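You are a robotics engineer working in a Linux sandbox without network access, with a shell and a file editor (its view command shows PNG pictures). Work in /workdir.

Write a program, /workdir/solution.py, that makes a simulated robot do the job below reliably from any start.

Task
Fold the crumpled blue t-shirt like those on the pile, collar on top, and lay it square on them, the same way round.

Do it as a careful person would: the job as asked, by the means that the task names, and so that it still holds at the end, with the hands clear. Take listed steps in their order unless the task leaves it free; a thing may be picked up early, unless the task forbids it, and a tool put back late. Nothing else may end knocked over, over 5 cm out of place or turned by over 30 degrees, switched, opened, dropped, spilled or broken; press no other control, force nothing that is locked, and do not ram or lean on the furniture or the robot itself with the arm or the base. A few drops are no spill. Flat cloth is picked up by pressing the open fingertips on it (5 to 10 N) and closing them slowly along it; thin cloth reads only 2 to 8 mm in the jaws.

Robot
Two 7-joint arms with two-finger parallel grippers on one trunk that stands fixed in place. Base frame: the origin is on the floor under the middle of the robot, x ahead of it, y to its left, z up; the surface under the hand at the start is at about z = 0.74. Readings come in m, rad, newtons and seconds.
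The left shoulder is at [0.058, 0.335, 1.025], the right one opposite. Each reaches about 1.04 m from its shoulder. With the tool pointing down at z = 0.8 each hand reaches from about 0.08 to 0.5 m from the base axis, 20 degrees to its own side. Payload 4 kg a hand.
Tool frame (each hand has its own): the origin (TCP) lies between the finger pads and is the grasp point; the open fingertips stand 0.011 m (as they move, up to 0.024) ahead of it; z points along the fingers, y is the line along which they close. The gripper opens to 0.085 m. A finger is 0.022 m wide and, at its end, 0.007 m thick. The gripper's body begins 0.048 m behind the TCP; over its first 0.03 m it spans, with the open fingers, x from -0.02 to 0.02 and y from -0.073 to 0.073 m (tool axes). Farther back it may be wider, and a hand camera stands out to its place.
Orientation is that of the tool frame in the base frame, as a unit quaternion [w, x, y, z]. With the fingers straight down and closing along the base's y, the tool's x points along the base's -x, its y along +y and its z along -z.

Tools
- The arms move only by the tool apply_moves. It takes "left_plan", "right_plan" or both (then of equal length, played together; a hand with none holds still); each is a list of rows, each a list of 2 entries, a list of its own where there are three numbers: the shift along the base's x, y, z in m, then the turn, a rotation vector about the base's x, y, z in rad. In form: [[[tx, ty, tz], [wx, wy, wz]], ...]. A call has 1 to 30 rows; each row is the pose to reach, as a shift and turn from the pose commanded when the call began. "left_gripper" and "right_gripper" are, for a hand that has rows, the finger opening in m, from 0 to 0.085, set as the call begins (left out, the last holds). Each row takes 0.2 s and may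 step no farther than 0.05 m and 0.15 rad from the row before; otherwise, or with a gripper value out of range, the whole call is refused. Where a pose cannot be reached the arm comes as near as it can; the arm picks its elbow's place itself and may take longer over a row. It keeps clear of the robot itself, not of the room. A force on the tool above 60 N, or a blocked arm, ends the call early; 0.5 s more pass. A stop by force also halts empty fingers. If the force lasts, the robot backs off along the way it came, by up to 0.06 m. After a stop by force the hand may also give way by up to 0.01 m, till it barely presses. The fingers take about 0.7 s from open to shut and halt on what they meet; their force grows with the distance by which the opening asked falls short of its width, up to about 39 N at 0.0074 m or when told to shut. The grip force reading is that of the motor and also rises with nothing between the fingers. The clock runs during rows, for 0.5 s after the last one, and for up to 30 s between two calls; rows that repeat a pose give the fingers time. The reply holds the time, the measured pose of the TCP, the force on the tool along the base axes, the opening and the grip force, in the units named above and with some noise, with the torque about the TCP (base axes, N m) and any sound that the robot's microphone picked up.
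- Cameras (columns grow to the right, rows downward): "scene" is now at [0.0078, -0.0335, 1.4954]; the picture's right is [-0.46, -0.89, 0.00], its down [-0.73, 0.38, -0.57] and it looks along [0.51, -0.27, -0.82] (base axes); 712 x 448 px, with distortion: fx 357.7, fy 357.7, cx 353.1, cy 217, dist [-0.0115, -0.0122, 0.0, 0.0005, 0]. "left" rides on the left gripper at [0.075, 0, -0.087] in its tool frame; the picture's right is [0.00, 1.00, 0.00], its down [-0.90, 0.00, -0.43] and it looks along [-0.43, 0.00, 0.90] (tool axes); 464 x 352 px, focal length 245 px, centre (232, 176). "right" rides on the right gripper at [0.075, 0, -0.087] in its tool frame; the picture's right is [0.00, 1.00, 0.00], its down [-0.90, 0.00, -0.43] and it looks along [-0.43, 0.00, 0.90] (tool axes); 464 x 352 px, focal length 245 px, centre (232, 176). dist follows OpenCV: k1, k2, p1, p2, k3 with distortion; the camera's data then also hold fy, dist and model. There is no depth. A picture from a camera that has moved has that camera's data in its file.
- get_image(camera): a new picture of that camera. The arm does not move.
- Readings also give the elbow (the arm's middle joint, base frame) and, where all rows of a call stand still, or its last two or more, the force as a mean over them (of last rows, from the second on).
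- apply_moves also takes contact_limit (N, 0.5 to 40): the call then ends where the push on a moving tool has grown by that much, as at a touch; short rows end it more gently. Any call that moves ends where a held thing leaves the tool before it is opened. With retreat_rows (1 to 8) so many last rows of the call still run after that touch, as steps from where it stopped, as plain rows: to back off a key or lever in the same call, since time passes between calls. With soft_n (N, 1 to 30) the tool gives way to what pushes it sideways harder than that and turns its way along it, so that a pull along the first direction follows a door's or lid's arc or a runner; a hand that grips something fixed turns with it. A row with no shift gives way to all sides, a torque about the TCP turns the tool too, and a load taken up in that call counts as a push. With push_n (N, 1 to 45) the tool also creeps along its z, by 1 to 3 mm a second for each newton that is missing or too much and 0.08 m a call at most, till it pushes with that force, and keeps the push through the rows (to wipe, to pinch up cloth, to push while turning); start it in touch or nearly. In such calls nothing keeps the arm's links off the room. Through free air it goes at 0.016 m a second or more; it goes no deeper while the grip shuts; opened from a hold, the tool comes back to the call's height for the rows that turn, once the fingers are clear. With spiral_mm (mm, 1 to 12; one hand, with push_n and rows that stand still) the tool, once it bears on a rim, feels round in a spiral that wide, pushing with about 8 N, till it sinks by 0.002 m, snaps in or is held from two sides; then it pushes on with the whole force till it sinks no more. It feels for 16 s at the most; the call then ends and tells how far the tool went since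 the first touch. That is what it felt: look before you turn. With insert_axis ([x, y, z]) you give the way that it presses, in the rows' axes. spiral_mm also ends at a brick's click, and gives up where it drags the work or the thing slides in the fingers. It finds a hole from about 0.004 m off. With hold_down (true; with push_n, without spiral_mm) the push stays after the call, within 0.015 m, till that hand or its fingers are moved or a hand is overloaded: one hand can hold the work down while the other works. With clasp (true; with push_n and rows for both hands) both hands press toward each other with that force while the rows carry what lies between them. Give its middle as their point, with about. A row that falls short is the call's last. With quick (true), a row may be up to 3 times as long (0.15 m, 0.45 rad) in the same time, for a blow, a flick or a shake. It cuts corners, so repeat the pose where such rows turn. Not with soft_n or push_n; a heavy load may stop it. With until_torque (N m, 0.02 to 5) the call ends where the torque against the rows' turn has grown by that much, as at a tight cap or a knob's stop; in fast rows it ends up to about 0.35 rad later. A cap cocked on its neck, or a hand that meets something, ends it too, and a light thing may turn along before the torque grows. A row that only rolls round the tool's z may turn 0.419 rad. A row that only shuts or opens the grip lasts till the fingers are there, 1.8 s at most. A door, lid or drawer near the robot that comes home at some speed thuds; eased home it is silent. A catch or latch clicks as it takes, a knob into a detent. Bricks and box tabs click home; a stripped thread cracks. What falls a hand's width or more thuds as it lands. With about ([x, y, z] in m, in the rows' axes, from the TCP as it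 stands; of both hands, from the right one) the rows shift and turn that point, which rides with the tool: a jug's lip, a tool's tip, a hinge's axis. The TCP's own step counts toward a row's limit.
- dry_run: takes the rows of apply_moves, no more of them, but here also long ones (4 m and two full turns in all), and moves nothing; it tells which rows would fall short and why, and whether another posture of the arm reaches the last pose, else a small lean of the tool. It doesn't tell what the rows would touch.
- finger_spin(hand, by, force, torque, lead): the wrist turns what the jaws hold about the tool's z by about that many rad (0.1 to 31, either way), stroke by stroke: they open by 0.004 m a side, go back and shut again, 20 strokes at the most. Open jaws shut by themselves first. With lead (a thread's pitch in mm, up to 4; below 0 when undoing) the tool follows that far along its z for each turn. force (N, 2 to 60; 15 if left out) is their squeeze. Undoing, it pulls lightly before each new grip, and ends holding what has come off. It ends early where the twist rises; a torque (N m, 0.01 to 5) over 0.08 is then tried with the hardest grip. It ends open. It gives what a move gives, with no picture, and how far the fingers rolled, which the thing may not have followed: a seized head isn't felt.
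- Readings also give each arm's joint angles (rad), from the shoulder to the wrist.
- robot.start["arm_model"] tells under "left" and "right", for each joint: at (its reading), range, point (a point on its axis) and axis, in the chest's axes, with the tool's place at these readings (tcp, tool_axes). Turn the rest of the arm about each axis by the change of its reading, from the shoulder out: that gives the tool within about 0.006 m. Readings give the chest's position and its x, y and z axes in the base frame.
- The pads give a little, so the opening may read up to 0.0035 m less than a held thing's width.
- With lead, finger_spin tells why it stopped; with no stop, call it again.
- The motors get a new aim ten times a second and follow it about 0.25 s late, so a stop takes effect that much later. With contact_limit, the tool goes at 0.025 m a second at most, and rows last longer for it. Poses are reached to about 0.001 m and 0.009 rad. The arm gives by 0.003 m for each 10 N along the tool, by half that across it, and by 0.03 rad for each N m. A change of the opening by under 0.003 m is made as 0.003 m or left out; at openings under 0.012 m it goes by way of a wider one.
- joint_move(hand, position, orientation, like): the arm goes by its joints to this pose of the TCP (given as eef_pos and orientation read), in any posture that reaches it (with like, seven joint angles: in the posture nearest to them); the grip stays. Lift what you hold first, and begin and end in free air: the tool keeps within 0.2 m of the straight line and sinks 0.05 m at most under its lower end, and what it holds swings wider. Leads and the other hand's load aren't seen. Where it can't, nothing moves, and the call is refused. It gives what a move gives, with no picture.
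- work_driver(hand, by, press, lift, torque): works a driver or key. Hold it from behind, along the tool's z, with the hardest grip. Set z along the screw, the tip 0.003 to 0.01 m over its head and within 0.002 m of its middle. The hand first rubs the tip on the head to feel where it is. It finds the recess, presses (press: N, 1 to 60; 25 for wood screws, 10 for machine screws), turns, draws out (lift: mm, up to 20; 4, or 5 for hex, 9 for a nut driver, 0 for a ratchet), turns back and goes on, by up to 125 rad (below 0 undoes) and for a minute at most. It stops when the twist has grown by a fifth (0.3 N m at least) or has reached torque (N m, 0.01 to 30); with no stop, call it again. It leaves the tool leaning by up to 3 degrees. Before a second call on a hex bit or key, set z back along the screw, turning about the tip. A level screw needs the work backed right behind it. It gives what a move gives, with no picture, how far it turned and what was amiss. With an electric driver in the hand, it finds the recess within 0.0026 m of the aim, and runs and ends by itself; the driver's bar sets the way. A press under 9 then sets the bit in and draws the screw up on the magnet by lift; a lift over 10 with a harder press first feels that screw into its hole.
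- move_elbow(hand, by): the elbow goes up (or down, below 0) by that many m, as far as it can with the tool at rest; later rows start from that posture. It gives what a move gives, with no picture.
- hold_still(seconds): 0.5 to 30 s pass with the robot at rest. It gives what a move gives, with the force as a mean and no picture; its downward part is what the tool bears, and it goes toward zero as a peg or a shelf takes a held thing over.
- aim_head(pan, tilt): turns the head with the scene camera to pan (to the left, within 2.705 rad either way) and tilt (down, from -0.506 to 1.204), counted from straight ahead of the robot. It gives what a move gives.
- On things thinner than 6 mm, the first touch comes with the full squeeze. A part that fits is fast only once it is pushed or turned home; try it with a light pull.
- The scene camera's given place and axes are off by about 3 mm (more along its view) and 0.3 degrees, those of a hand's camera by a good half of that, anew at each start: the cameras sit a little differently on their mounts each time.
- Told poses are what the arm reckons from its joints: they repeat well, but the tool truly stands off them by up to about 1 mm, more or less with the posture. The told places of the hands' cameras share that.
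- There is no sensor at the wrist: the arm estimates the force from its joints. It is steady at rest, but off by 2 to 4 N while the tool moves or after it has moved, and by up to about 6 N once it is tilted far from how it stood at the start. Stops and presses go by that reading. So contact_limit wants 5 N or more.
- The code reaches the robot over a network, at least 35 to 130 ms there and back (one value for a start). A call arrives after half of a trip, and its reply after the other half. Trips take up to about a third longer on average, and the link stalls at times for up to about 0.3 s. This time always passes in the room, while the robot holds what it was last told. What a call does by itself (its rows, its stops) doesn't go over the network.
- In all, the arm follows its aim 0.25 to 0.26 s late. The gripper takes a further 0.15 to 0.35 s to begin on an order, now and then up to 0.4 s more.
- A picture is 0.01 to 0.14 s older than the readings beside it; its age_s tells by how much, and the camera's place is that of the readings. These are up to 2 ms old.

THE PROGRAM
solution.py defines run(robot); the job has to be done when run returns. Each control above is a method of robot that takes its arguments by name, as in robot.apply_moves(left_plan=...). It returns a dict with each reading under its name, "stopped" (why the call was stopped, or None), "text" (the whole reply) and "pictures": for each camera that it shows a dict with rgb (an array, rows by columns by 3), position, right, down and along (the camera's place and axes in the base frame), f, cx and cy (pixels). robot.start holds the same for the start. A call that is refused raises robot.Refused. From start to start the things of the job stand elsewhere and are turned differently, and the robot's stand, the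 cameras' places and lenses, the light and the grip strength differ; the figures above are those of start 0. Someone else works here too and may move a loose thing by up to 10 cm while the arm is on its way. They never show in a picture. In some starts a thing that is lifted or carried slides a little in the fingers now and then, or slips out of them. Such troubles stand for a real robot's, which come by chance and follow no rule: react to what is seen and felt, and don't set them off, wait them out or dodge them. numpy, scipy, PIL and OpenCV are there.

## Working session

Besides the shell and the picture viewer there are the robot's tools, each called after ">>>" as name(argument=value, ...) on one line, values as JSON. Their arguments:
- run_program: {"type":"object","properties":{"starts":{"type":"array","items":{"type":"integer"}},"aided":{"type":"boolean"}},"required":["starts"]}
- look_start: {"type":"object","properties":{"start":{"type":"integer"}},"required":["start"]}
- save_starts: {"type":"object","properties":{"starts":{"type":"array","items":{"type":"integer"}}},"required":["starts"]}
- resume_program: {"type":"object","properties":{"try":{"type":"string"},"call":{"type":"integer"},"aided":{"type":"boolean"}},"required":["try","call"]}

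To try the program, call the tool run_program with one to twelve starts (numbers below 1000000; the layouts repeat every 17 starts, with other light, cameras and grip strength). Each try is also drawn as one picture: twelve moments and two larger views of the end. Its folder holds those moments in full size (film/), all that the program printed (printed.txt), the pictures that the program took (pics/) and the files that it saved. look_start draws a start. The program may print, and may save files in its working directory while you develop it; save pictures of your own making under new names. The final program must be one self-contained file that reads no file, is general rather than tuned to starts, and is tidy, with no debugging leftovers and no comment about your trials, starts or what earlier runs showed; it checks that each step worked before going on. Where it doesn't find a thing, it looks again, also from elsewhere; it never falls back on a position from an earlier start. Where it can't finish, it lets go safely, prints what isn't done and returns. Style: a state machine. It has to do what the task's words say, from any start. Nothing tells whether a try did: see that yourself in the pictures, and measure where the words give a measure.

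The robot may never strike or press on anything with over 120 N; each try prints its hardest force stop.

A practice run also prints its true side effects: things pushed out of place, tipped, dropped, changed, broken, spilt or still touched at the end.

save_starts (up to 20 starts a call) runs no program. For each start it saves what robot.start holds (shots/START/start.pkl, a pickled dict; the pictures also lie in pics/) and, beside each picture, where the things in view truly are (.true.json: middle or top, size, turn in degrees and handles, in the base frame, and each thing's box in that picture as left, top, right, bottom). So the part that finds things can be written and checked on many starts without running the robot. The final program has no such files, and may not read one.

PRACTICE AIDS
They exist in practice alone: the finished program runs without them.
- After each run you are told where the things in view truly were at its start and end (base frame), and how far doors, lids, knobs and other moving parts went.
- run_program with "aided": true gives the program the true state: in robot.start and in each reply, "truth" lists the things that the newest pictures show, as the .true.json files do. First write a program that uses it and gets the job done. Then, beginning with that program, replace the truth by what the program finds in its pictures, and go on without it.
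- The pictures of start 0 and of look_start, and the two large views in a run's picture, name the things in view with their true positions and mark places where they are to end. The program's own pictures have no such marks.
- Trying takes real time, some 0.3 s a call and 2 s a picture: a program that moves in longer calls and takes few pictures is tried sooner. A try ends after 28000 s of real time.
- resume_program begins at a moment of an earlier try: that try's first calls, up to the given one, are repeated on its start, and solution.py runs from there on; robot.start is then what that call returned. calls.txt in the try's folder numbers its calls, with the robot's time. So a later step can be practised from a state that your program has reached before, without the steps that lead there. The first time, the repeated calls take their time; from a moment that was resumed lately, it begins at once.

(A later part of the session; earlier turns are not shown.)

```bash
cd /workdir && cat src/1_head.py src/2_see.py
```

```text
"""Fold the crumpled t-shirt like those on the pile and lay it square on them."""
from contextlib import suppress

import cv2
import numpy as np
from scipy.interpolate import interp1d
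from scipy.ndimage import binary_fill_holes, label, map_coordinates
from scipy.optimize import least_squares
from scipy.spatial.transform import Rotation, Slerp

HANDS = ("left", "right")
SIDE = {"left": 1, "right": -1}
OTHER = {"left": "right", "right": "left"}
TABLE, TABLE_SIZE = 0.74, (0.70, 1.20)
rad = np.radians

# The flat shirt: (sideways from its middle line, up from its hem), in m.
HEM = np.array([0.235, 0.0])
ARMPIT = np.array([0.237, 0.405])
CUFF = np.array([0.290, 0.385])
TIP = np.array([0.367, 0.515])
SHOULDER = np.array([0.200, 0.625])
COLLAR = np.array([0.078, 0.686])
HALF_OUTLINE = np.array([HEM, ARMPIT, CUFF, TIP, SHOULDER, [0.095, 0.668], COLLAR, [0.03, 0.670]])
OUTLINE = np.vstack([HALF_OUTLINE, HALF_OUTLINE[::-1] * [-1, 1]])
LENGTH = COLLAR[1]


def unit(v):
    return np.asarray(v, float) / max(np.linalg.norm(v), 1e-9)


def heading(v):
    return np.arctan2(v[1], v[0])


def direction(angle):
    return np.array([np.cos(angle), np.sin(angle)])


def wrap(angle, period=2 * np.pi):
    return (angle + period / 2) % period - period / 2


class Frame:
    """A place and a heading in a plane. Its own coordinates are (to the right, ahead)."""

    def __init__(self, origin, angle):
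        self.origin, self.angle = np.array(origin, float), angle
        self.ahead = direction(angle)
        self.right = direction(angle - np.pi / 2)

    def out(self, points):
        return self.origin + np.asarray(points) @ np.array([self.right, self.ahead])

    def into(self, points):
        return (np.asarray(points) - self.origin) @ np.array([self.right, self.ahead]).T


class Box(Frame):
    """A rectangle about its middle; size is (width, length)."""

    def __init__(self, origin, angle, size):
        super().__init__(origin, angle)
        self.size = np.array(size, float)

    def corners(self, margin=0.0):
        return self.out(np.array([[-1, -1], [1, -1], [1, 1], [-1, 1]]) * (self.size / 2 + margin))

    def beyond(self, points):
        """How far points lie outside the rectangle (below zero inside)."""
        return (np.abs(self.into(points)) - self.size / 2).max(axis=-1)


# ---------------------------------------------------------------- seeing

BLUE, BLUISH = 0.10, 0.0                # blueness within the cloth, and at its very edge


def project(camera, points):
    """Pixel columns and rows of points; far outside the picture for those that it cannot show."""
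    d = np.asarray(points, float) - camera["position"]
    depth = np.maximum(d @ camera["along"], 1e-3)
    x, y = d @ camera["right"] / depth, d @ camera["down"] / depth
    if camera.get("dist") is not None:
        k1, k2, p1, p2, k3 = camera["dist"]
        x, y = np.clip(x, -20, 20), np.clip(y, -20, 20)
        r2 = np.minimum(x * x + y * y, 2.5)
        gain = 1 + k1 * r2 + k2 * r2 ** 2 + k3 * r2 ** 3
        x, y = (x * gain + 2 * p1 * x * y + p2 * (r2 + 2 * x * x),
                y * gain + 2 * p2 * x * y + p1 * (r2 + 2 * y * y))
    return np.stack([camera["f"] * x + camera["cx"], camera.get("fy", camera["f"]) * y + camera["cy"]], -1)


def blueness(rgb):
    smooth = cv2.GaussianBlur(rgb.astype(np.float32), (0, 0), 0.7)
    red, blue = smooth[..., 0], smooth[..., 2]
    return (blue - red) / (blue + red + 10)


def draw_ball(mask, camera, centre, radius):
    sight = centre - camera["position"]
    if sight @ camera["along"] > max(1.5 * radius, 0.45 * np.linalg.norm(sight)):
        across = unit(np.cross(sight, camera["down"]))
        rim = direction(rad(np.arange(0, 360, 30))).T @ [across, unit(np.cross(sight, across))]
        draw_hull(mask, camera, centre + radius * rim)


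def draw_hull(mask, camera, points):
    cv2.fillConvexPoly(mask, cv2.convexHull(np.round(project(camera, points)).astype(np.int32)), 1)


def disc(radius):
    return cv2.getStructuringElement(cv2.MORPH_ELLIPSE, (2 * radius + 1,) * 2)


def grown(mask, radius):
    return cv2.dilate(mask.astype(np.uint8), disc(radius)) > 0


def blobs(mask, least=1):
    """Connected parts of a mask, the largest first."""
    count, labels, stats, _ = cv2.connectedComponentsWithStats(mask.astype(np.uint8))
    order = sorted(range(1, count), key=lambda i: -stats[i, cv2.CC_STAT_AREA])
    return [labels == i for i in order if stats[i, cv2.CC_STAT_AREA] >= least]


class View:
    """A picture laid out on a plane: where it shows cloth, where print, and where it tells nothing."""

    STEP = 0.0025

    def __init__(self, camera, hidden, low, high, place):
        self.low = np.array(low, float)
        a, b = np.meshgrid(*(np.arange(*span, self.STEP) for span in zip(low, high)), indexing="ij")
        pixels = project(camera, np.stack(np.broadcast_arrays(*place(a, b)), -1)).astype(np.float32)
        self.rgb = cv2.remap(camera["rgb"], pixels, None, cv2.INTER_LINEAR)
        self.known = cv2.remap((~hidden).astype(np.float32), pixels, None, cv2.INTER_LINEAR) > 0.99
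        blue = cv2.medianBlur(cv2.remap(blueness(camera["rgb"]), pixels, None, cv2.INTER_LINEAR), 3)
        self.blue = grown((blue > BLUE) & self.known, 2) & (blue > BLUISH) & self.known
        self.cloth = binary_fill_holes(self.blue)

    def keep_largest(self):
        parts = blobs(self.cloth, 200)
        self.cloth = parts[0] if parts else np.zeros_like(self.cloth)
        return self

    def leave_out(self, frame):
        """Forget all that lies ahead of a frame."""
        beyond = self.polygon(frame.out([[-2, 0], [2, 0], [2, 2], [-2, 2]]))
        self.known[beyond] = self.cloth[beyond] = False

    def points(self, mask):
        return np.argwhere(mask) * self.STEP + self.low

    def area(self, mask):
        return np.count_nonzero(mask) * self.STEP ** 2

    def polygon(self, corners):
        cells = (np.asarray(corners) - self.low)[:, ::-1] / self.STEP
        mask = np.zeros(self.cloth.shape, np.uint8)
        return cv2.fillPoly(mask, [np.round(cells * 8).astype(np.int32)], 1, shift=3) > 0

    def edge(self):
        """Points of the cloth's outline, without those where something hides it."""
        return self.points(self.cloth & grown(~self.cloth, 1) & ~grown(~self.known, 2))

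    def differs(self, other):
        changed = (self.cloth != other.cloth) & (self.blue != other.blue) & self.known & other.known
        return self.area(~grown(~changed, 3)) > 0.001

    def printed(self):
        """The bright print within the cloth."""
        plain = self.blue & self.cloth
        if not plain.any():
            return plain
        return self.cloth & self.known & ~self.blue & (self.rgb[..., 0] > 1.6 * np.median(self.rgb[plain][:, 0]))

    def shows_print(self):
        log('print area', self.area(self.printed()) * 1e4)  #dbg
        return self.area(self.printed()) > 0.0002


def find_table(view):
    """Near, far, right and left edge of the table top: the strongest straight borders round the cloth."""
    light = np.log(cv2.GaussianBlur(view.rgb.astype(np.float32), (0, 0), 1.2) + 10)
    usable = ~grown(view.cloth | ~view.known, 5)
    steps = [np.minimum(np.abs(np.gradient(light, axis=i)).sum(2), 0.12) * usable for i in (0, 1)]
    depth, width = (round(size / view.STEP) for size in TABLE_SIZE)
    across, along = np.cumsum(steps[0], 1), np.cumsum(steps[1], 0)
    across, along = across[:, width:] - across[:, :-width], along[depth:] - along[:-depth]
    score = across[depth:] + across[:-depth] + along[:, width:] + along[:, :-width]
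    total = cv2.integral(view.cloth.astype(np.uint8))[:-1, :-1]
    covered = total[depth:, width:] - total[:-depth, width:] - total[depth:, :-width] + total[:-depth, :-width]
    score[covered < 0.9 * covered.max()] = 0
    near, right = view.low + view.STEP * np.array(np.unravel_index(score.argmax(), score.shape))
    return near, near + TABLE_SIZE[0], right, right + TABLE_SIZE[1]


def fit_box(edge, guess, tolerance=0.004):
    """The rectangle that most of an outline follows."""
    def misfit(p):
        return np.r_[Box(p[:2], p[2], p[3:]).beyond(edge), 0.05 * (p[3:] - guess.size)]

    p = np.r_[guess.origin, guess.angle, guess.size]
    for scale in (3 * tolerance, tolerance):
        p = least_squares(misfit, p, loss="cauchy", f_scale=scale, x_scale=[1, 1, 5, 1, 1]).x
    return Box(p[:2], p[2], p[3:])


def bounding_box(points, angle):
    """The smallest rectangle round points, headed as nearly along the angle as it can be."""
    turn = rad(cv2.minAreaRect(points.astype(np.float32) * 1000)[2])
    frame = Frame([0, 0], angle + wrap(turn - angle, np.pi / 2))
    own = frame.into(points)
    return Box(frame.out((own.min(0) + own.max(0)) / 2), frame.angle, np.ptp(own, axis=0))


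def find_prints(view):
    """Frames of the whole prints in view: at the round badge, headed from the lettering to the collar."""
    printed = view.printed()
    found = []
    for part in blobs(printed, 0.003 / view.STEP ** 2):
        badge = view.points(part)
        spread = np.sqrt(np.linalg.eigvalsh(np.cov(badge.T)))
        letters = view.points(printed & ~part) - badge.mean(0)
        letters = letters[np.linalg.norm(letters, axis=1) < 5 * spread[1]]
        if spread[0] > 0.7 * spread[1] and len(letters) > 0.1 * len(badge):
            across = np.linalg.eigh(np.cov(letters.T))[1][:, 0]
            found.append(Frame(badge.mean(0), heading(-across * np.sign(across @ letters.mean(0)))))
    return found


def outline_distance_map(step=0.002, low=(-0.8, -0.45), cells=800):
    """A function that gives how far points lie inside the flat shirt's outline."""
    inside = np.zeros((cells, cells), np.uint8)
    cv2.fillPoly(inside, [np.round((OUTLINE - low)[:, ::-1] / step).astype(np.int32)], 1)
    depth = step * (cv2.distanceTransform(inside, cv2.DIST_L2, 5) - cv2.distanceTransform(1 - inside, cv2.DIST_L2, 5))
    return lambda points: map_coordinates(depth, np.moveaxis((points - low) / step, -1, 0), order=1, mode="nearest")


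depth_in_shirt = outline_distance_map()


class Shirt(Frame):
    """The shirt lying flat, about the middle of its hem; folds are its left, right and lower fold lines."""

    def __init__(self, origin, angle, folds=(-1, 1, -1)):
        super().__init__(origin, angle)
        self.folds = np.array(folds, float)

    def depth(self, points):
        own = self.into(points)
        left, right, lower = self.folds
        return np.minimum.reduce([depth_in_shirt(own), own[:, 0] - left, right - own[:, 0], own[:, 1] - lower])

    def folded(self, left=-1, right=1, lower=-1):
        return Shirt(self.origin, self.angle, (left, right, lower))

    def fitted(self, edge):
        """The same shirt, shifted, turned and with its folds adjusted to follow most of an outline."""
        def misfit(change):
            p = guess + change
            return np.r_[Shirt(p[:2], p[2], p[3:]).depth(edge), 0.05 * change]

        guess, change = np.r_[self.origin, self.angle, self.folds], np.zeros(6)
        for scale in (0.015, 0.005):
            change = least_squares(misfit, change, loss="cauchy", f_scale=scale, x_scale=0.02).x
        p = guess + change
        return Shirt(p[:2], p[2], p[3:])

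    def agreement(self, edge):
        """The length of outline that follows the shirt's."""
        return View.STEP * np.count_nonzero(np.abs(self.depth(edge)) < 0.012)

    def box(self):
        left, right, lower = np.maximum(self.folds, [-1, -1, 0])
        return Box(self.out([(left + right) / 2, (lower + LENGTH) / 2]), self.angle, (right - left, LENGTH - lower))


def find_shirt(view, angles, folds=(-1, 1, -1)):
    """Lay the shirt's outline on the cloth, headed near one of these angles."""
    coarse, reach = 4, 48
    step, middle = coarse * view.STEP, np.array([0, LENGTH / 2])

    def shrunk(image):
        small = cv2.blur(image.astype(np.float32), (coarse + 1,) * 2)[::coarse, ::coarse]
        return np.pad(small, 2 * reach)

    cloth, signed = shrunk(view.cloth & view.known), shrunk((2.0 * view.cloth - 1) * view.known)
    cells = np.mgrid[-reach:reach + 1, -reach:reach + 1].reshape(2, -1).T * step
    best, most = None, -np.inf
    for angle in angles:
        shirt = Shirt(Frame([0, 0], angle).out(-middle), angle, folds)
        depth = shirt.depth(cells).reshape(2 * reach + 1, -1)
        border = (depth / 0.015 * np.exp(-np.abs(depth) / 0.015)).astype(np.float32)
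        score = (cv2.matchTemplate(signed, border, cv2.TM_CCORR)
                 + 0.3 * cv2.matchTemplate(cloth, (depth > 0).astype(np.float32), cv2.TM_CCORR))
        if score.max() > most:
            at = view.low + step * (np.array(np.unravel_index(score.argmax(), score.shape)) - reach)
            best, most = Shirt(at + shirt.origin, angle, folds), score.max()
    return best.fitted(view.edge())


def find_corner(view, expected, outward):
    """The cloth's outermost point near where a corner should be, or None."""
    points = view.points(view.cloth & view.known)
    points = points[np.linalg.norm(points - expected, axis=1) < 0.1]
    if len(points) < 20:
        return None
    out = points @ unit(outward)
    rim = points[out > out.max() - 0.004]
    return rim[np.argmin(np.linalg.norm(rim - expected, axis=1))]


def find_lowest(pictures, around):
    """The lowest point of hanging cloth that all the pictures (camera, hidden pixels) show, or None."""
    span = np.arange(-0.15, 0.15, 0.005)
    cells = np.stack(np.meshgrid(around[0] + span, around[1] + span, TABLE + 0.2 + span, indexing="ij"), -1)
    solid = np.ones(cells.shape[:3], bool)
    for camera, hidden in pictures:
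        blue = ((blueness(camera["rgb"]) > BLUE) & ~hidden).astype(np.uint8)
        solid[solid] = map_coordinates(blue, project(camera, cells[solid]).T[::-1], order=0) > 0
    parts, _ = label(solid)
    sizes = np.bincount(parts[solid], minlength=1)
    if sizes.max() < 40:
        return None
    body = cells[parts == sizes.argmax()]
    lowest = np.sort(body[:, 2])[3]
    return np.r_[body[body[:, 2] < lowest + 0.04, :2].mean(0), lowest - TABLE]


def nearest_to_lines(starts, ends):
    across = [np.eye(3) - np.outer(unit(b - a), unit(b - a)) for a, b in zip(starts, ends)]
    return np.linalg.solve(sum(across), sum(m @ a for m, a in zip(across, starts)))
```

```bash
cd /workdir && cat src/3_move.py src/4_bench.py
```

```text
# ---------------------------------------------------------------- moving

TIP_AHEAD = 0.022                       # fingertips ahead of the TCP
HAND_LENGTH, FOREARM, UPPER_ARM = 0.332, 0.314, 0.421
UPRIGHT = Rotation.from_euler("x", np.pi)
LEANS = rad(np.arange(-45, 160, 0.5))
PARKED = [0, -0.15, 0, 1.35, 0, 1.0, 0]
GENTLE, BRISK = 0.2, 0.4                # m/s
SWING_ROWS = 7
WIDE, EMPTY = 0.085, 0.0004             # finger openings

# A pose is an array: the fingertips' place and their height over the table, the heading of the
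# hand's camera side were it upright, the heading toward which the fingers lean, and that lean.
HEIGHT, YAW, BEARING, LEAN = 2, 3, 4, 5


class Setback(Exception):
    """A step went wrong."""


def attitude(yaw, bearing, lean):
    return Rotation.from_euler("ZYZ", [bearing, -lean, yaw - bearing]) * UPRIGHT


def swivel(joints):
    """How far the elbow has swung out of the upright plane through shoulder and wrist."""
    arm = joints[5] - joints[1]
    if np.linalg.norm(arm[:2]) < 0.2:
        return 0.0
    return np.arccos(np.clip(unit(np.cross(arm, joints[3] - joints[1])) @ unit(np.cross(arm, [0, 0, 1])), -1, 1))


def averaged(rows, span):
    """The running mean of the rows after the first, carried on until it has come to rest on the last."""
    return rows[np.clip(np.arange(1, len(rows) + span - 1)[:, None] - np.arange(span), 0, len(rows) - 1)].mean(1)


def shifted(pose, by=(0, 0), up=0.0):
    return pose + np.r_[by, up, 0, 0, 0]


class Arms:
    """Moves the hands by their fingertips and watches that they keep what they hold."""

    def __init__(self, robot):
        self.robot, self.start, self.now = robot, robot.start, robot.start
        self.shoulder = {hand: self.joints(hand)[0][1] for hand in HANDS}
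        self.pose = {}
        self.holding = set()
        self.wall = -np.inf

    def call(self, control, **arguments):
        self.now = {**self.now, **getattr(self.robot, control)(**arguments)}
        return self.now

    def picture(self, camera):
        return self.call("get_image", camera=camera)["pictures"][camera]

    def rotation(self, hand):
        return Rotation.from_quat(np.roll(self.now[hand + "_orientation"], -1))

    def on_hand(self, hand, points):
        return self.now[hand + "_eef_pos"] + self.rotation(hand).apply(points)

    def tips(self, hand):
        return self.on_hand(hand, [0, 0, TIP_AHEAD]) - [0, 0, TABLE]

    def joints(self, hand, angles=None):
        """The places and axes of an arm's joints, and the place and rotation of its tool."""
        model = self.start["arm_model"][hand]
        angles = self.now[hand + "_joint angles"] if angles is None else angles
        turn, shift = Rotation.from_matrix(np.transpose(self.start["chest axes"])), self.start["chest position"]
        places, axes = [], []
        for point, axis, change in zip(model["point"], model["axis"], np.subtract(angles, model["at"])):
            places.append(turn.apply(point) + shift)
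            axes.append(turn.apply(unit(axis)))
            turn = turn * Rotation.from_rotvec(unit(axis) * change)
            shift = places[-1] - turn.apply(point)
        tool = Rotation.from_matrix(np.transpose(model["tool_axes"]))
        return np.array(places), np.array(axes), turn.apply(model["tcp"]) + shift, turn * tool

    def silhouette(self, camera):
        """The pixels that the arms may hide."""
        mask = np.zeros(camera["rgb"].shape[:2], np.uint8)
        for hand in HANDS:
            joints = self.joints(hand)[0]
            palm, *lens = self.on_hand(hand, [[0, 0, -0.085], [0.075, -0.03, -0.11], [0.075, 0.03, -0.11]])
            limbs = [(joints[1], joints[3], 0.065), (joints[3], joints[5], 0.06)]
            if np.linalg.norm(camera["position"] - palm) > 0.1:
                limbs += [(joints[5], palm, 0.052), (*lens, 0.035)]
            for side in (-1, 1):
                gap = self.now[hand + "_width"] / 2
                root, knuckle, pad, tip = self.on_hand(hand, np.array(
                    [[0, 0.025, -0.07], [0, gap + 0.015, -0.04], [0, gap + 0.01, -0.03], [0, gap + 0.007, 0.019 - gap / 4]])
                    * [1, side, 1])
                limbs += [(root, knuckle, 0.024), (pad, tip, 0.014)]
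            for a, b, radius in limbs:
                for centre in np.linspace(a, b, 12):
                    draw_ball(mask, camera, centre, radius)
        return mask > 0

    def farthest(self, hand, y, reach=0.98):
        """How far ahead a hand can still work near the table at this y."""
        return self.shoulder[hand][0] + np.sqrt(max(reach ** 2 - (y - self.shoulder[hand][1]) ** 2, 0))

    def outward(self, hand, place):
        return heading(place[:2] - self.shoulder[hand][:2])

    def at(self, hand, place, height, yaw=None, bearing=None, lean=0.0):
        bearing = self.outward(hand, place) if bearing is None else bearing
        return np.r_[place, height, bearing if yaw is None else yaw, bearing, lean]

    def lean(self, hand, pose):
        """The lean nearest to the one asked at which the arm is neither overstretched nor cramped."""
        tips = pose[:3] + [0, 0, TABLE] - self.shoulder[hand]
        fingers = np.c_[np.outer(np.sin(LEANS), direction(pose[BEARING])), -np.cos(LEANS)]
        wrist = tips - HAND_LENGTH * fingers
        reach = np.linalg.norm(wrist, axis=1)
        out = wrist / reach[:, None]
        up = [0, 0, 1] - out * out[:, 2:]
        up /= np.linalg.norm(up, axis=1, keepdims=True) + 1e-9
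        bend = np.arccos(np.clip((reach ** 2 + FOREARM ** 2 - UPPER_ARM ** 2) / (2 * reach * FOREARM), -1, 1))
        forearm = out * np.cos(bend)[:, None] - up * np.sin(bend)[:, None]
        straightness = (forearm * fingers).sum(1)
        longest = max(np.interp(pose[HEIGHT], [0.1, 0.35], [0.70, 0.65]), reach.min() + 0.012)
        shortest = np.clip(np.linalg.norm(tips + [0, 0, HAND_LENGTH]), 0.29, 0.38)
        strain = (np.maximum(reach - longest, 0) + np.maximum(shortest - reach, 0)
                  + 0.3 * np.maximum(np.cos(1.85) - straightness, 0) + np.maximum(straightness - np.cos(0.35), 0))
        return LEANS[np.argmin(100 * strain + np.abs(LEANS - pose[LEAN]))]

    def turned(self, hand, pose):
        return attitude(pose[YAW], pose[BEARING], self.lean(hand, pose))

    def standing(self, hand, pose, opening):
        """The pose raised so that its height is that of the fingertips' lowest corner."""
        slope = np.abs(self.turned(hand, pose).as_matrix()[2])
        return shifted(pose, up=0.011 * slope[0] + (opening / 2 + 0.007) * slope[1])

    def astride(self, hand, height, place, ridge, lean=0.0):
        """A pose with the fingertips level on either side of a line, as near to that heading as the reach allows."""
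        outward = self.outward(hand, place)
        off = wrap(ridge - outward / 2, np.pi) - outward / 2
        pose = self.at(hand, place, height, yaw=outward + off, lean=lean)
        if abs(self.lean(hand, pose)) > rad(1):
            for share in np.linspace(1, 0, 21):
                pose = self.at(hand, place, height, bearing=outward + share * off, lean=lean)
                wrist = place - self.turned(hand, pose).apply([0, 0, HAND_LENGTH])[:2] - self.shoulder[hand][:2]
                if abs(self.lean(hand, pose)) < rad(30) and np.linalg.norm(wrist) < 0.705:
                    break
        return pose

    def park(self, hands=HANDS):
        for hand in hands:
            place, turn = self.joints(hand, PARKED)[2:]
            if np.abs(np.subtract(self.now[hand + "_joint angles"], PARKED)).max() > 0.3:
                self.call("joint_move", hand=hand, position=place.tolist(),
                          orientation=np.roll(turn.as_quat(), 1).tolist(), like=PARKED)
            self.pose[hand] = np.r_[self.tips(hand), 0, 0, np.arccos(-turn.as_matrix()[2, 2])]

    def move(self, paths, speed=GENTLE, opening=None, steady=False):
        """Take the hands together through their lists of poses; the opening is for those that are empty.

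        A steady move is averaged over one swing of the hanging shirt, so that it starts none.
        """
        legs = max(map(len, paths.values()))
        times = np.linspace(0, legs, 10 * legs + 1)
        effort, tracks = np.full(10 * legs, 1e-6), {}
        for hand, path in paths.items():
            stops = [np.r_[self.tips(hand), self.pose[hand][YAW:]]] + path + path[-1:] * (legs - len(path))
            poses = interp1d(range(legs + 1), stops, axis=0)(times)
            turns = Rotation.concatenate([self.rotation(hand)] + [self.turned(hand, pose) for pose in poses[1:]])
            places = poses[:, :3] + [0, 0, TABLE] - turns.apply([0, 0, TIP_AHEAD])
            effort = np.maximum.reduce([effort, np.linalg.norm(np.diff(places, axis=0), axis=1),
                                        0.3 * (turns[1:] * turns[:-1].inv()).magnitude()])
            tracks[hand], self.pose[hand] = (places, turns), path[-1]
        progress = np.r_[0, np.cumsum(effort)]
        count, span = int(np.ceil(progress[-1] / (0.2 * speed))), SWING_ROWS if steady else 1
        if steady:
            count = min(count, 31 - span)
        rows = np.linspace(0, progress[-1], count + 1)
        self.play({hand: (averaged(interp1d(progress, places, axis=0)(rows), span),
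                          Slerp(progress, turns)(averaged(rows, span).clip(0, progress[-1])))
                   for hand, (places, turns) in tracks.items()}, rows[1] > 0.2 * GENTLE, opening, steady)
        if any(np.linalg.norm(self.tips(hand) - self.pose[hand][:3]) > 0.04 for hand in paths):
            raise Setback("a hand fell short of its aim")

    def play(self, tracks, quick, opening, steady):
        """Run the rows, pausing wherever an elbow would swing out to raise it again."""
        done, count = 0, len(next(iter(tracks.values()))[0])
        while done < count:
            end = min(count, done + 30)
            for hand, (places, turns) in tracks.items():
                if self.tidy_rows(hand, places[done:end], turns[done:end]) < end - done:
                    self.raise_elbow(hand)
                    if not steady:
                        end = min(end, done + max(3, self.tidy_rows(hand, places[done:end], turns[done:end])))
            part, done = slice(done, end), end
            plans = {"quick": True} if quick else {}
            for hand, (places, turns) in tracks.items():
                shift, turn = places[part] - self.now[hand + "_eef_pos"], turns[part] * self.rotation(hand).inv()
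                plans[hand + "_plan"] = np.stack([shift, turn.as_rotvec()], 1).tolist()
                if opening is not None and hand not in self.holding:
                    plans[hand + "_gripper"] = opening
            stopped = self.call("apply_moves", **plans)["stopped"]
            if self.lost() or stopped:
                raise Setback(stopped or "the cloth slipped out of the fingers")

    def tidy_rows(self, hand, places, turns):
        """For how many rows the elbow stays up and off the wall if the joints move as little as they can."""
        angles = np.array(self.now[hand + "_joint angles"])
        for row, (place, turn) in enumerate(zip(places, turns)):
            for _ in range(3):
                joints, axes, tool, attitude_now = self.joints(hand, angles)
                effect = np.r_[np.cross(axes, tool - joints).T, 0.3 * axes.T]
                error = np.r_[place - tool, 0.3 * (turn * attitude_now.inv()).as_rotvec()]
                angles = angles + effect.T @ np.linalg.solve(effect @ effect.T + 4e-4 * np.eye(6), error)
            if swivel(joints) > rad(12 if joints[3, 1] < self.wall + 0.12 else 35) or abs(angles[2]) > 1.2:
                return row
        return len(places)

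    def raise_elbow(self, hand):
        """Raise the elbow, unless the upper arm is so upright that this would wind up the shoulder."""
        if swivel(self.joints(hand)[0]) > rad(8) and abs(self.now[hand + "_joint angles"][1]) > 0.35:
            log('   swivel', hand, np.degrees(swivel(self.joints(hand)[0])))  #dbg
            with suppress(self.robot.Refused):
                self.call("move_elbow", hand=hand, by=0.15)
            log('   swivel', hand, np.degrees(swivel(self.joints(hand)[0])), self.now[hand + "_joint angles"])  #dbg

    def grip(self, hands, opening, rows=1, **options):
        for hand in hands:
            options.update({hand + "_plan": np.zeros((rows, 2, 3)).tolist(), hand + "_gripper": opening})
        self.call("apply_moves", **options)
        self.holding = self.holding - set(hands) if opening else self.holding | set(hands)

    def lost(self):
        """The hands that should hold cloth but have shut on nothing."""
        empty = {hand for hand in self.holding if self.now[hand + "_width"] < EMPTY}
        self.holding -= empty
        return empty

    def push(self, hand):
        return -self.rotation(hand).apply([0, 0, 1]) @ self.now[hand + "_force"]


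# ---------------------------------------------------------------- the workplace

class LookAgain(Exception):
    """Nothing is spoilt yet: the step can begin anew."""


class Bench:
    """What is known of the table and the pile, and views of the shirt on it."""

    def __init__(self, arms):
        self.arms = arms
        self.correction = Rotation.identity()
        self.near, self.far, self.right, self.left = 0.2, 1.25, -1.25, 0.9
        self.pile, self.badge, self.pile_height = None, None, 0.03

    def flat(self, camera, hidden, height):
        return View(camera, hidden, (self.near - 0.08, self.right - 0.03), (self.far + 0.03, self.left + 0.08),
                    lambda x, y: (x, y, TABLE + height))

    def picture(self, name="scene"):
        """A camera's picture and the pixels that the arms hide in it."""
        camera = dict(self.arms.picture(name))
        for key in ("position", "right", "down", "along"):
            camera[key] = np.array(camera[key], float)
            if name == "scene" and key != "position":
                camera[key] = self.correction.apply(camera[key])
        return camera, self.arms.silhouette(camera)

    def without_pile(self, camera, hidden):
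        mask = hidden.astype(np.uint8)
        corners = np.array([[*c, TABLE + z] for c in self.pile.corners(0.015) for z in (0, self.pile_height + 0.005)])
        ahead = (corners - camera["position"]) @ camera["along"] > 0.03
        if ahead.sum() > 2:
            draw_hull(mask, camera, corners[ahead])
        return camera, mask > 0

    def survey(self):
        for pan, tilt in ((-0.15, 0.93), (-0.6, 0.93), (0.4, 0.93), (0, 0.7)):
            self.arms.call("aim_head", pan=pan, tilt=tilt)
            picture = self.picture()
            if find_prints(self.flat(*picture, self.pile_height)):
                break
        else:
            raise Setback("no pile in sight")
        near, far, right, left = find_table(self.flat(*picture, 0))
        self.arms.call("aim_head", pan=0.6 * float(heading([near + far, right + left + 0.3])), tilt=0.93)
        camera, hidden = self.picture()
        table = find_table(self.flat(camera, hidden, 0))
        self.arms.wall = table[2]
        badges = find_prints(self.flat(camera, hidden, self.pile_height))
        if not badges:
            raise Setback("no pile in sight")
        seen = np.r_[badges[0].origin, TABLE + self.pile_height] - camera["position"]
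        self.measure_pile(badges[0], np.sign((right + left) / 2 - badges[0].origin[1]))
        measured = np.r_[self.badge.origin, TABLE + self.pile_height] - camera["position"]
        self.correction = Rotation.from_rotvec(np.cross(unit(seen), unit(measured)))
        self.near, self.far, self.right, self.left = table
        log('SURVEY', table, 'badge', self.badge, 'pile', self.pile, self.pile_height, np.degrees(self.correction.as_rotvec()))  #dbg

    def from_above(self, hand, frame, aside=0.0):
        """A picture by a hand's camera, straight down on a place."""
        pose = self.arms.at(hand, frame.out([0, -0.125]) + [0, aside], 0.35, bearing=frame.angle, lean=rad(25))
        self.arms.move({hand: [pose]}, BRISK, opening=WIDE)
        self.arms.call("hold_still", seconds=0.5)
        return self.picture(hand)

    def measure_pile(self, guess, inward):
        """Two close looks give the badge's place and height, which also true up the scene camera."""
        hand = nearer_hand(guess.origin)
        pictures, sights = [], []
        for aside in (0.0, 0.2, 0.12, 0.28):
            picture = self.from_above(hand, guess, inward * aside)
            badge = nearest_print(self.flat(*picture, self.pile_height), guess)
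            show('close', self.flat(*picture, self.pile_height))  #dbg
            if badge:
                pictures.append(picture)
                sights.append(np.r_[badge.origin, TABLE + self.pile_height])
            if len(sights) == 2:
                break
        self.arms.park()
        if len(sights) < 2:
            raise Setback("the pile does not show from close by")
        place = nearest_to_lines([camera["position"] for camera, _ in pictures], sights)
        view = self.flat(*pictures[0], place[2] - TABLE)
        badge = nearest_print(view, guess)
        if badge is None or np.linalg.norm(badge.origin - place[:2]) > 0.004 or not 0.01 < place[2] - TABLE < 0.1:
            raise Setback("the looks at the pile disagree")
        self.pile_height, self.badge = place[2] - TABLE, badge
        outline = Box(badge.out([0, 0.02]), badge.angle, (1.2 * HEM[0], LENGTH / 2))
        edge = self.flat(*pictures[0], self.pile_height - 0.01).edge()
        self.pile = fit_box(edge[np.abs(outline.beyond(edge)) < 0.03], outline)
        show('pile', self.flat(*pictures[0], self.pile_height - 0.01), [self.pile])  #dbg

    def follow_pile(self, picture):
        """Notice if someone has moved the pile."""
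        badge = nearest_print(self.flat(*picture, self.pile_height), self.badge)
        moved = badge is not None and np.linalg.norm(badge.origin - self.badge.origin) > 0.008
        if moved:
            log('PILE MOVED', self.badge, badge)  #dbg
            self.pile = Box(badge.out(self.badge.into(self.pile.origin)),
                            self.pile.angle + badge.angle - self.badge.angle, self.pile.size)
            self.badge = badge
        return moved

    def look(self, height=0.003):
        """The shirt as it lies on the table."""
        picture = self.picture()
        self.follow_pile(picture)
        view = self.flat(*self.without_pile(*picture), height)
        if len(view.keep_largest().edge()) < 40:
            raise Setback("the shirt is not in sight")
        return view

    def free_span(self):
        """The right and left end of the table's free part."""
        pile = self.pile.corners()[:, 1]
        return max((self.right, pile.min()), (pile.max(), self.left), key=np.ptp)

    def hanging_place(self):
        right, left = self.free_span()
        return np.array([0.54, min(max(0.0, right + 0.3), left - 0.26)])

    def lowest_height(self, place):
        """How high over the table the cloth that hangs over a place ends; None if it is out of the picture."""
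        view = View(*self.without_pile(*self.picture()), (-0.05, place[1] - 0.2), (0.6, place[1] + 0.2),
                    lambda z, y: (place[0], y, TABLE + z)).keep_largest()
        points = view.points(view.cloth)
        if len(points): log('   hangs', self.arms.now['time_s'], points[0, 0], points[points[:, 0] < points[0, 0] + 0.04, 1].mean())  #dbg
        return points[:, 0].min() if len(points) else None


def nearer_hand(place):
    return "left" if place[1] > 0 else "right"


def nearest_print(view, expected):
    for badge in find_prints(view):
        whole = view.known[view.polygon(Box(badge.out([0, -0.025]), badge.angle, (0.18, 0.16)).corners())].all()
        if whole and np.linalg.norm(badge.origin - expected.origin) < 0.14 and abs(wrap(badge.angle - expected.angle)) < 0.7:
            return badge
    return None
```

```bash
cd /workdir && cat src/5_unfold.py
```

```text
# ---------------------------------------------------------------- the job

NEAREST = 0.27                          # the least x at which both hands hold the shirt up


def draped(length, tautness=0.035):
    """How far ahead of and above the line where cloth leaves the table a hand holds this length of it."""
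    return tautness * np.arcsinh(length / tautness), np.hypot(length, tautness) - tautness


class Job:
    """A state machine: each state looks, checks what the one before achieved, acts and returns the next."""

    def __init__(self, robot):
        self.arms = Arms(robot)
        self.bench = Bench(self.arms)
        self.regrasps = 0
        self.span = 0.0         # how far apart the hands hold the shirt
        self.shirt = None

    # ------------------------------------------------------------ handling

    def pinch(self, spots, seen, level=0.002, opening=0.05):
        """Pinch up flat cloth; spots gives each hand its place and the heading of the ridge to raise there."""
        arms = self.arms
        poses = {hand: arms.standing(hand, arms.astride(hand, level, *spot), opening) for hand, spot in spots.items()}
        arms.move({hand: [shifted(pose, up=0.08)] for hand, pose in poses.items()}, BRISK, opening)
        snap(*spots)  #dbg
        if seen and seen.differs(self.bench.look()):
            raise LookAgain("the shirt has moved")
        force = float(np.clip(7 + np.mean([arms.push(hand) for hand in spots]), 4, 11))
        arms.move({hand: [pose] for hand, pose in poses.items()})
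        arms.grip(spots, opening, rows=2, push_n=force)
        arms.grip(spots, 0, push_n=force)
        snap(*spots)  #dbg
        if arms.lost():
            raise LookAgain("the fingers caught no cloth")

    def let_go(self, hands=HANDS, away=(0, 0), opening=0.04):
        """Open, stroke away level so that the edge falls that way, and rise."""
        arms = self.arms
        arms.grip(hands, opening)
        snap('scene', *hands)  #dbg
        arms.move({hand: [shifted(arms.pose[hand], away), shifted(arms.pose[hand], away, up=0.12)] for hand in hands})

    def beside(self, hand, aside, height):
        """The hand pointing at the hanging cloth from its own side."""
        place = self.bench.hanging_place() + [0, SIDE[hand] * aside]
        return self.arms.at(hand, place, height, yaw=0.0, bearing=-SIDE[hand] * rad(80), lean=rad(40))

    def aloft(self, hand, place, height):
        across = abs(place[1] - self.arms.shoulder[hand][1])
        return self.arms.at(hand, place, height, bearing=-SIDE[hand] * rad(np.interp(across, [0.35, 0.55], [75, 50])),
                            lean=rad(30))

    def under(self, hand, place, height, lean=rad(55)):
        """The hand with its camera below, clear of cloth that hangs into the fingers."""
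        return self.arms.at(hand, place, height, yaw=SIDE[hand] * rad(100), bearing=-SIDE[hand] * rad(80), lean=lean)

    def waiting(self, hand):
        return self.under(hand, self.bench.hanging_place() + [-0.04, SIDE[hand] * 0.16], 0.15, rad(72))

    def hoist(self, holder, first, height):
        """Draw the cloth straight up off the table, which keeps it from swinging, and bring the other hand under it."""
        taker, place = OTHER[holder], self.bench.hanging_place()
        self.arms.move({holder: [first, self.aloft(holder, place, 0.45), self.aloft(holder, place, height)],
                        taker: [self.beside(taker, 0.22, 0.33), self.beside(taker, 0.22, 0.3), self.waiting(taker)]},
                       BRISK, opening=WIDE)

    # ------------------------------------------------------------ states: shaking out

    def survey(self):
        self.arms.park()
        self.bench.survey()
        return self.pick_up

    def pick_up(self):
        """Lift the shirt by a sleeve if one lies open, else by its nearest corner; a heap by its middle."""
        arms, view = self.arms, self.bench.look()
        sleeve, edge = self.open_sleeve(view, rad(np.arange(0, 360, 8))), view.edge()
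        inner = cv2.distanceTransform(view.cloth.astype(np.uint8), cv2.DIST_L2, 5)
        middle = view.points(inner == inner.max())[0]
        corner = edge[np.argmax(np.linalg.norm(edge - middle, axis=1) - 2 * edge[:, 0])]
        self.regrasps, height = 1, 0.94
        if sleeve:
            hand = self.able_hand(sleeve[0], sleeve[1][0])
            self.pinch({hand: sleeve[1]}, view)
        elif view.area(view.cloth) > 0.09 and self.on_table(corner):
            hand = nearer_hand(corner)
            self.pinch({hand: (corner + 0.03 * unit(middle - corner), heading(middle - corner))}, view)
        else:
            middle[0] = np.clip(middle[0] - 0.02, self.bench.near + 0.03, min(self.bench.far - 0.1, 0.9))
            hand, height, self.regrasps = nearer_hand(middle), 0.7, 0
            hand = self.able_hand(V['first'], middle) if V['first'] else hand; middle += V['off']  #dbg
            if not self.pluck(hand, middle, view):
                self.pinch({hand: (middle, arms.outward(hand, middle))}, None, level=0.012, opening=0.06)
        arms.move({hand: [shifted(arms.pose[hand], up=0.15), self.beside(hand, 0.03, 0.35)]}, BRISK)
        self.hoist(hand, arms.pose[hand], height)
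        return self.take_lowest

    def able_hand(self, hand, place):
        return hand if place[0] < self.arms.farthest(hand, place[1], 0.92) else nearer_hand(place)

    def pluck(self, hand, place, seen):
        """Take hold of the top of a heap."""
        arms = self.arms
        arms.move({hand: [arms.at(hand, place, 0.18)]}, BRISK, WIDE)
        if seen.differs(self.bench.look()):
            raise LookAgain("the shirt has moved")
        arms.move({hand: [arms.at(hand, place, 0.04)]})
        arms.grip([hand], 0)
        return not arms.lost()

    def open_sleeve(self, view, angles, face_up=None):
        """For a sleeve that lies flat: the hand that holds it when the print faces the robot, and where to pinch."""
        shirt, edge = find_shirt(view, angles), view.edge()
        face_up = view.shows_print() if face_up is None else face_up
        show('sleeve', view, [shirt]); log('sleeve fit', shirt, shirt.agreement(edge), 'face up', face_up)  #dbg
        for side in sorted((1, -1), key=lambda side: shirt.out(TIP * [side, 1])[0]):
            tip = shirt.out(TIP * [side, 1])
            corner = find_corner(view, tip, side * shirt.right)
            if corner is None:
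                continue
            log('   tip off', corner - tip, shirt.agreement(edge[np.linalg.norm(edge - tip, axis=1) < 0.12]))  #dbg
            if shirt.agreement(edge) > 0.5 and np.linalg.norm(corner - tip) < 0.04 and self.on_table(corner):
                return HANDS[int((side > 0) == face_up)], (corner - side * 0.035 * shirt.right, heading(shirt.right))
        return None

    def on_table(self, place):
        bench = self.bench
        return bench.near - 0.015 < place[0] < min(bench.far - 0.08, 0.9) and bench.right < place[1] < bench.left + 0.005

    def take_lowest(self):
        """The lowest point of a hanging shirt is a corner, and from a corner it is the opposite one."""
        arms, bench = self.arms, self.bench
        (holder,), place = arms.holding, bench.hanging_place()
        taker = OTHER[holder]
        self.set_hanging_height(holder, place)
        for bite in (0.018, 0.018, 0.028, 0.04):
            tip = find_lowest([bench.without_pile(*bench.picture(name)) for name in ("scene", taker)], place)
            log('LOWEST', tip, 'holder', arms.tips(holder))  #dbg
            if tip is None:
                arms.move({holder: [shifted(arms.pose[holder], up=-0.04)]})
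                continue
            inward = direction(self.waiting(taker)[BEARING])
            grasp = self.under(taker, tip[:2] + 0.018 * inward, tip[2] + bite)
            below = shifted(grasp, up=max(-0.045, 0.11 - grasp[HEIGHT]))
            arms.move({taker: [shifted(below, -0.09 * inward), below, grasp]})
            arms.grip([taker], 0)
            snap('scene', taker)  #dbg
            if not arms.lost():
                break
            arms.move({taker: [shifted(grasp, -0.09 * inward), self.waiting(taker)]}, opening=WIDE)
        if len(arms.holding) < 2:
            raise Setback("could not take the lowest corner")
        self.regrasps += 1
        length = np.linalg.norm(arms.tips(holder) - arms.tips(taker))
        log('LENGTH', length, self.regrasps)  #dbg
        if self.regrasps > 1 and length > 0.85 * np.linalg.norm(TIP + HEM):
            return self.spread
        if self.regrasps > 5:
            raise Setback("the shirt does not come undone")
        aside = min(0.15, 0.35 * length)
        arms.move({holder: [shifted(arms.pose[holder], up=-0.06), self.beside(holder, aside, 0.35)],
                   taker: [self.under(taker, place + [0, SIDE[taker] * aside], 0.25), self.beside(taker, aside, 0.4)]},
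                  BRISK)
        arms.grip([holder], WIDE)
        self.hoist(taker, arms.pose[taker], 0.92)
        return self.take_lowest

    def set_hanging_height(self, holder, place):
        for _ in range(4):
            lowest = self.bench.lowest_height(place)
            change = -0.25 if lowest is None else 0.175 - lowest
            if abs(change) < 0.035:
                return
            height = np.clip(self.arms.pose[holder][HEIGHT] + change, 0.38, 1.03)
            self.arms.move({holder: [self.aloft(holder, place, height)]})
        if lowest is None:
            raise Setback("nothing hangs from the hand")

    def spread(self):
        """Held by a hem corner and the opposite sleeve, the shirt lays its other sleeve flat; take that one."""
        arms, bench = self.arms, self.bench
        span = np.linalg.norm(arms.tips("left") - arms.tips("right")) - 0.04
        upper = max(HANDS, key=lambda hand: arms.tips(hand)[2])
        halfway = {hand: self.apart(hand, 0.7 * span, 0.54, 0.8 if hand == upper else 0.5) for hand in HANDS}
        halfway[OTHER[upper]][YAW:LEAN] = 0, SIDE[upper] * rad(45)
        arms.move({hand: [halfway[hand], self.apart(hand, span, 0.48, 0.6), self.apart(hand, span, NEAREST, 0.55)]
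                   for hand in HANDS}, BRISK, steady=True)
        snap('scene')  #dbg
        x = max(0.8, bench.near + 0.51)
        arms.move({hand: [self.apart(hand, span, x - 0.1, 0.17), self.apart(hand, span - 0.03, x, 0.11)]
                   for hand in HANDS}, BRISK, steady=True)
        view = bench.look()
        face_up = view.shows_print()
        view.leave_out(Frame([x - 0.1, 0], 0))
        sleeve = self.open_sleeve(view, rad(np.r_[110:170:6, -110:-170:-6]), face_up)
        hem_hand = sleeve and HANDS[int(np.cos(sleeve[1][1]) > 0)]
        if sleeve and V['anyface']: sleeve = hem_hand, sleeve[1]  #dbg
        if sleeve is None or sleeve[0] != hem_hand:
            arms.move({hand: [self.apart(hand, 0.85 * span, x, 0.06)] for hand in HANDS})
            self.let_go()
            arms.park()
            return self.pick_up
        self.let_go([hem_hand])
        self.pinch({hem_hand: sleeve[1]}, None)
        self.span = min(0.65, span - 0.04)
        return self.lay_by_sleeves

    def apart(self, hand, span, x, height, yaw=None):
        """One of two hands that hold the shirt stretched across the table's free part."""
        return self.arms.at(hand, np.array([x, np.mean(self.bench.free_span()) + SIDE[hand] * span / 2]), height, yaw)

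    def hang(self, span, length, yaws):
        """Lift the shirt clear of the table, close to the robot."""
        paths = {}
        for hand in HANDS:
            x = (self.arms.pose[hand][0] + 0.6) / 2
            paths[hand] = [shifted(self.arms.pose[hand], up=0.05), self.apart(hand, span - 0.02, x, 0.3, yaws[hand]),
                           self.apart(hand, span, 0.48, length - 0.05, yaws[hand]),
                           self.apart(hand, span, NEAREST, length + 0.045, yaws[hand])]
            paths[hand][1][1] = (paths[hand][0][1] + paths[hand][2][1]) / 2
        self.arms.move(paths, BRISK, steady=True)
        snap('scene')  #dbg

    def lay_by_sleeves(self):
        """Held by both sleeves, the shirt lays its hem flat."""
        arms, span, x = self.arms, self.span, max(0.84, self.bench.near + 0.545)
        self.hang(span, 0.56, dict.fromkeys(HANDS))
        arms.move({hand: [self.apart(hand, span, x - 0.17, 0.22), self.apart(hand, span, x, 0.04)] for hand in HANDS},
                  BRISK, steady=True)
        self.let_go()
        arms.park()
        return self.take_hem
```

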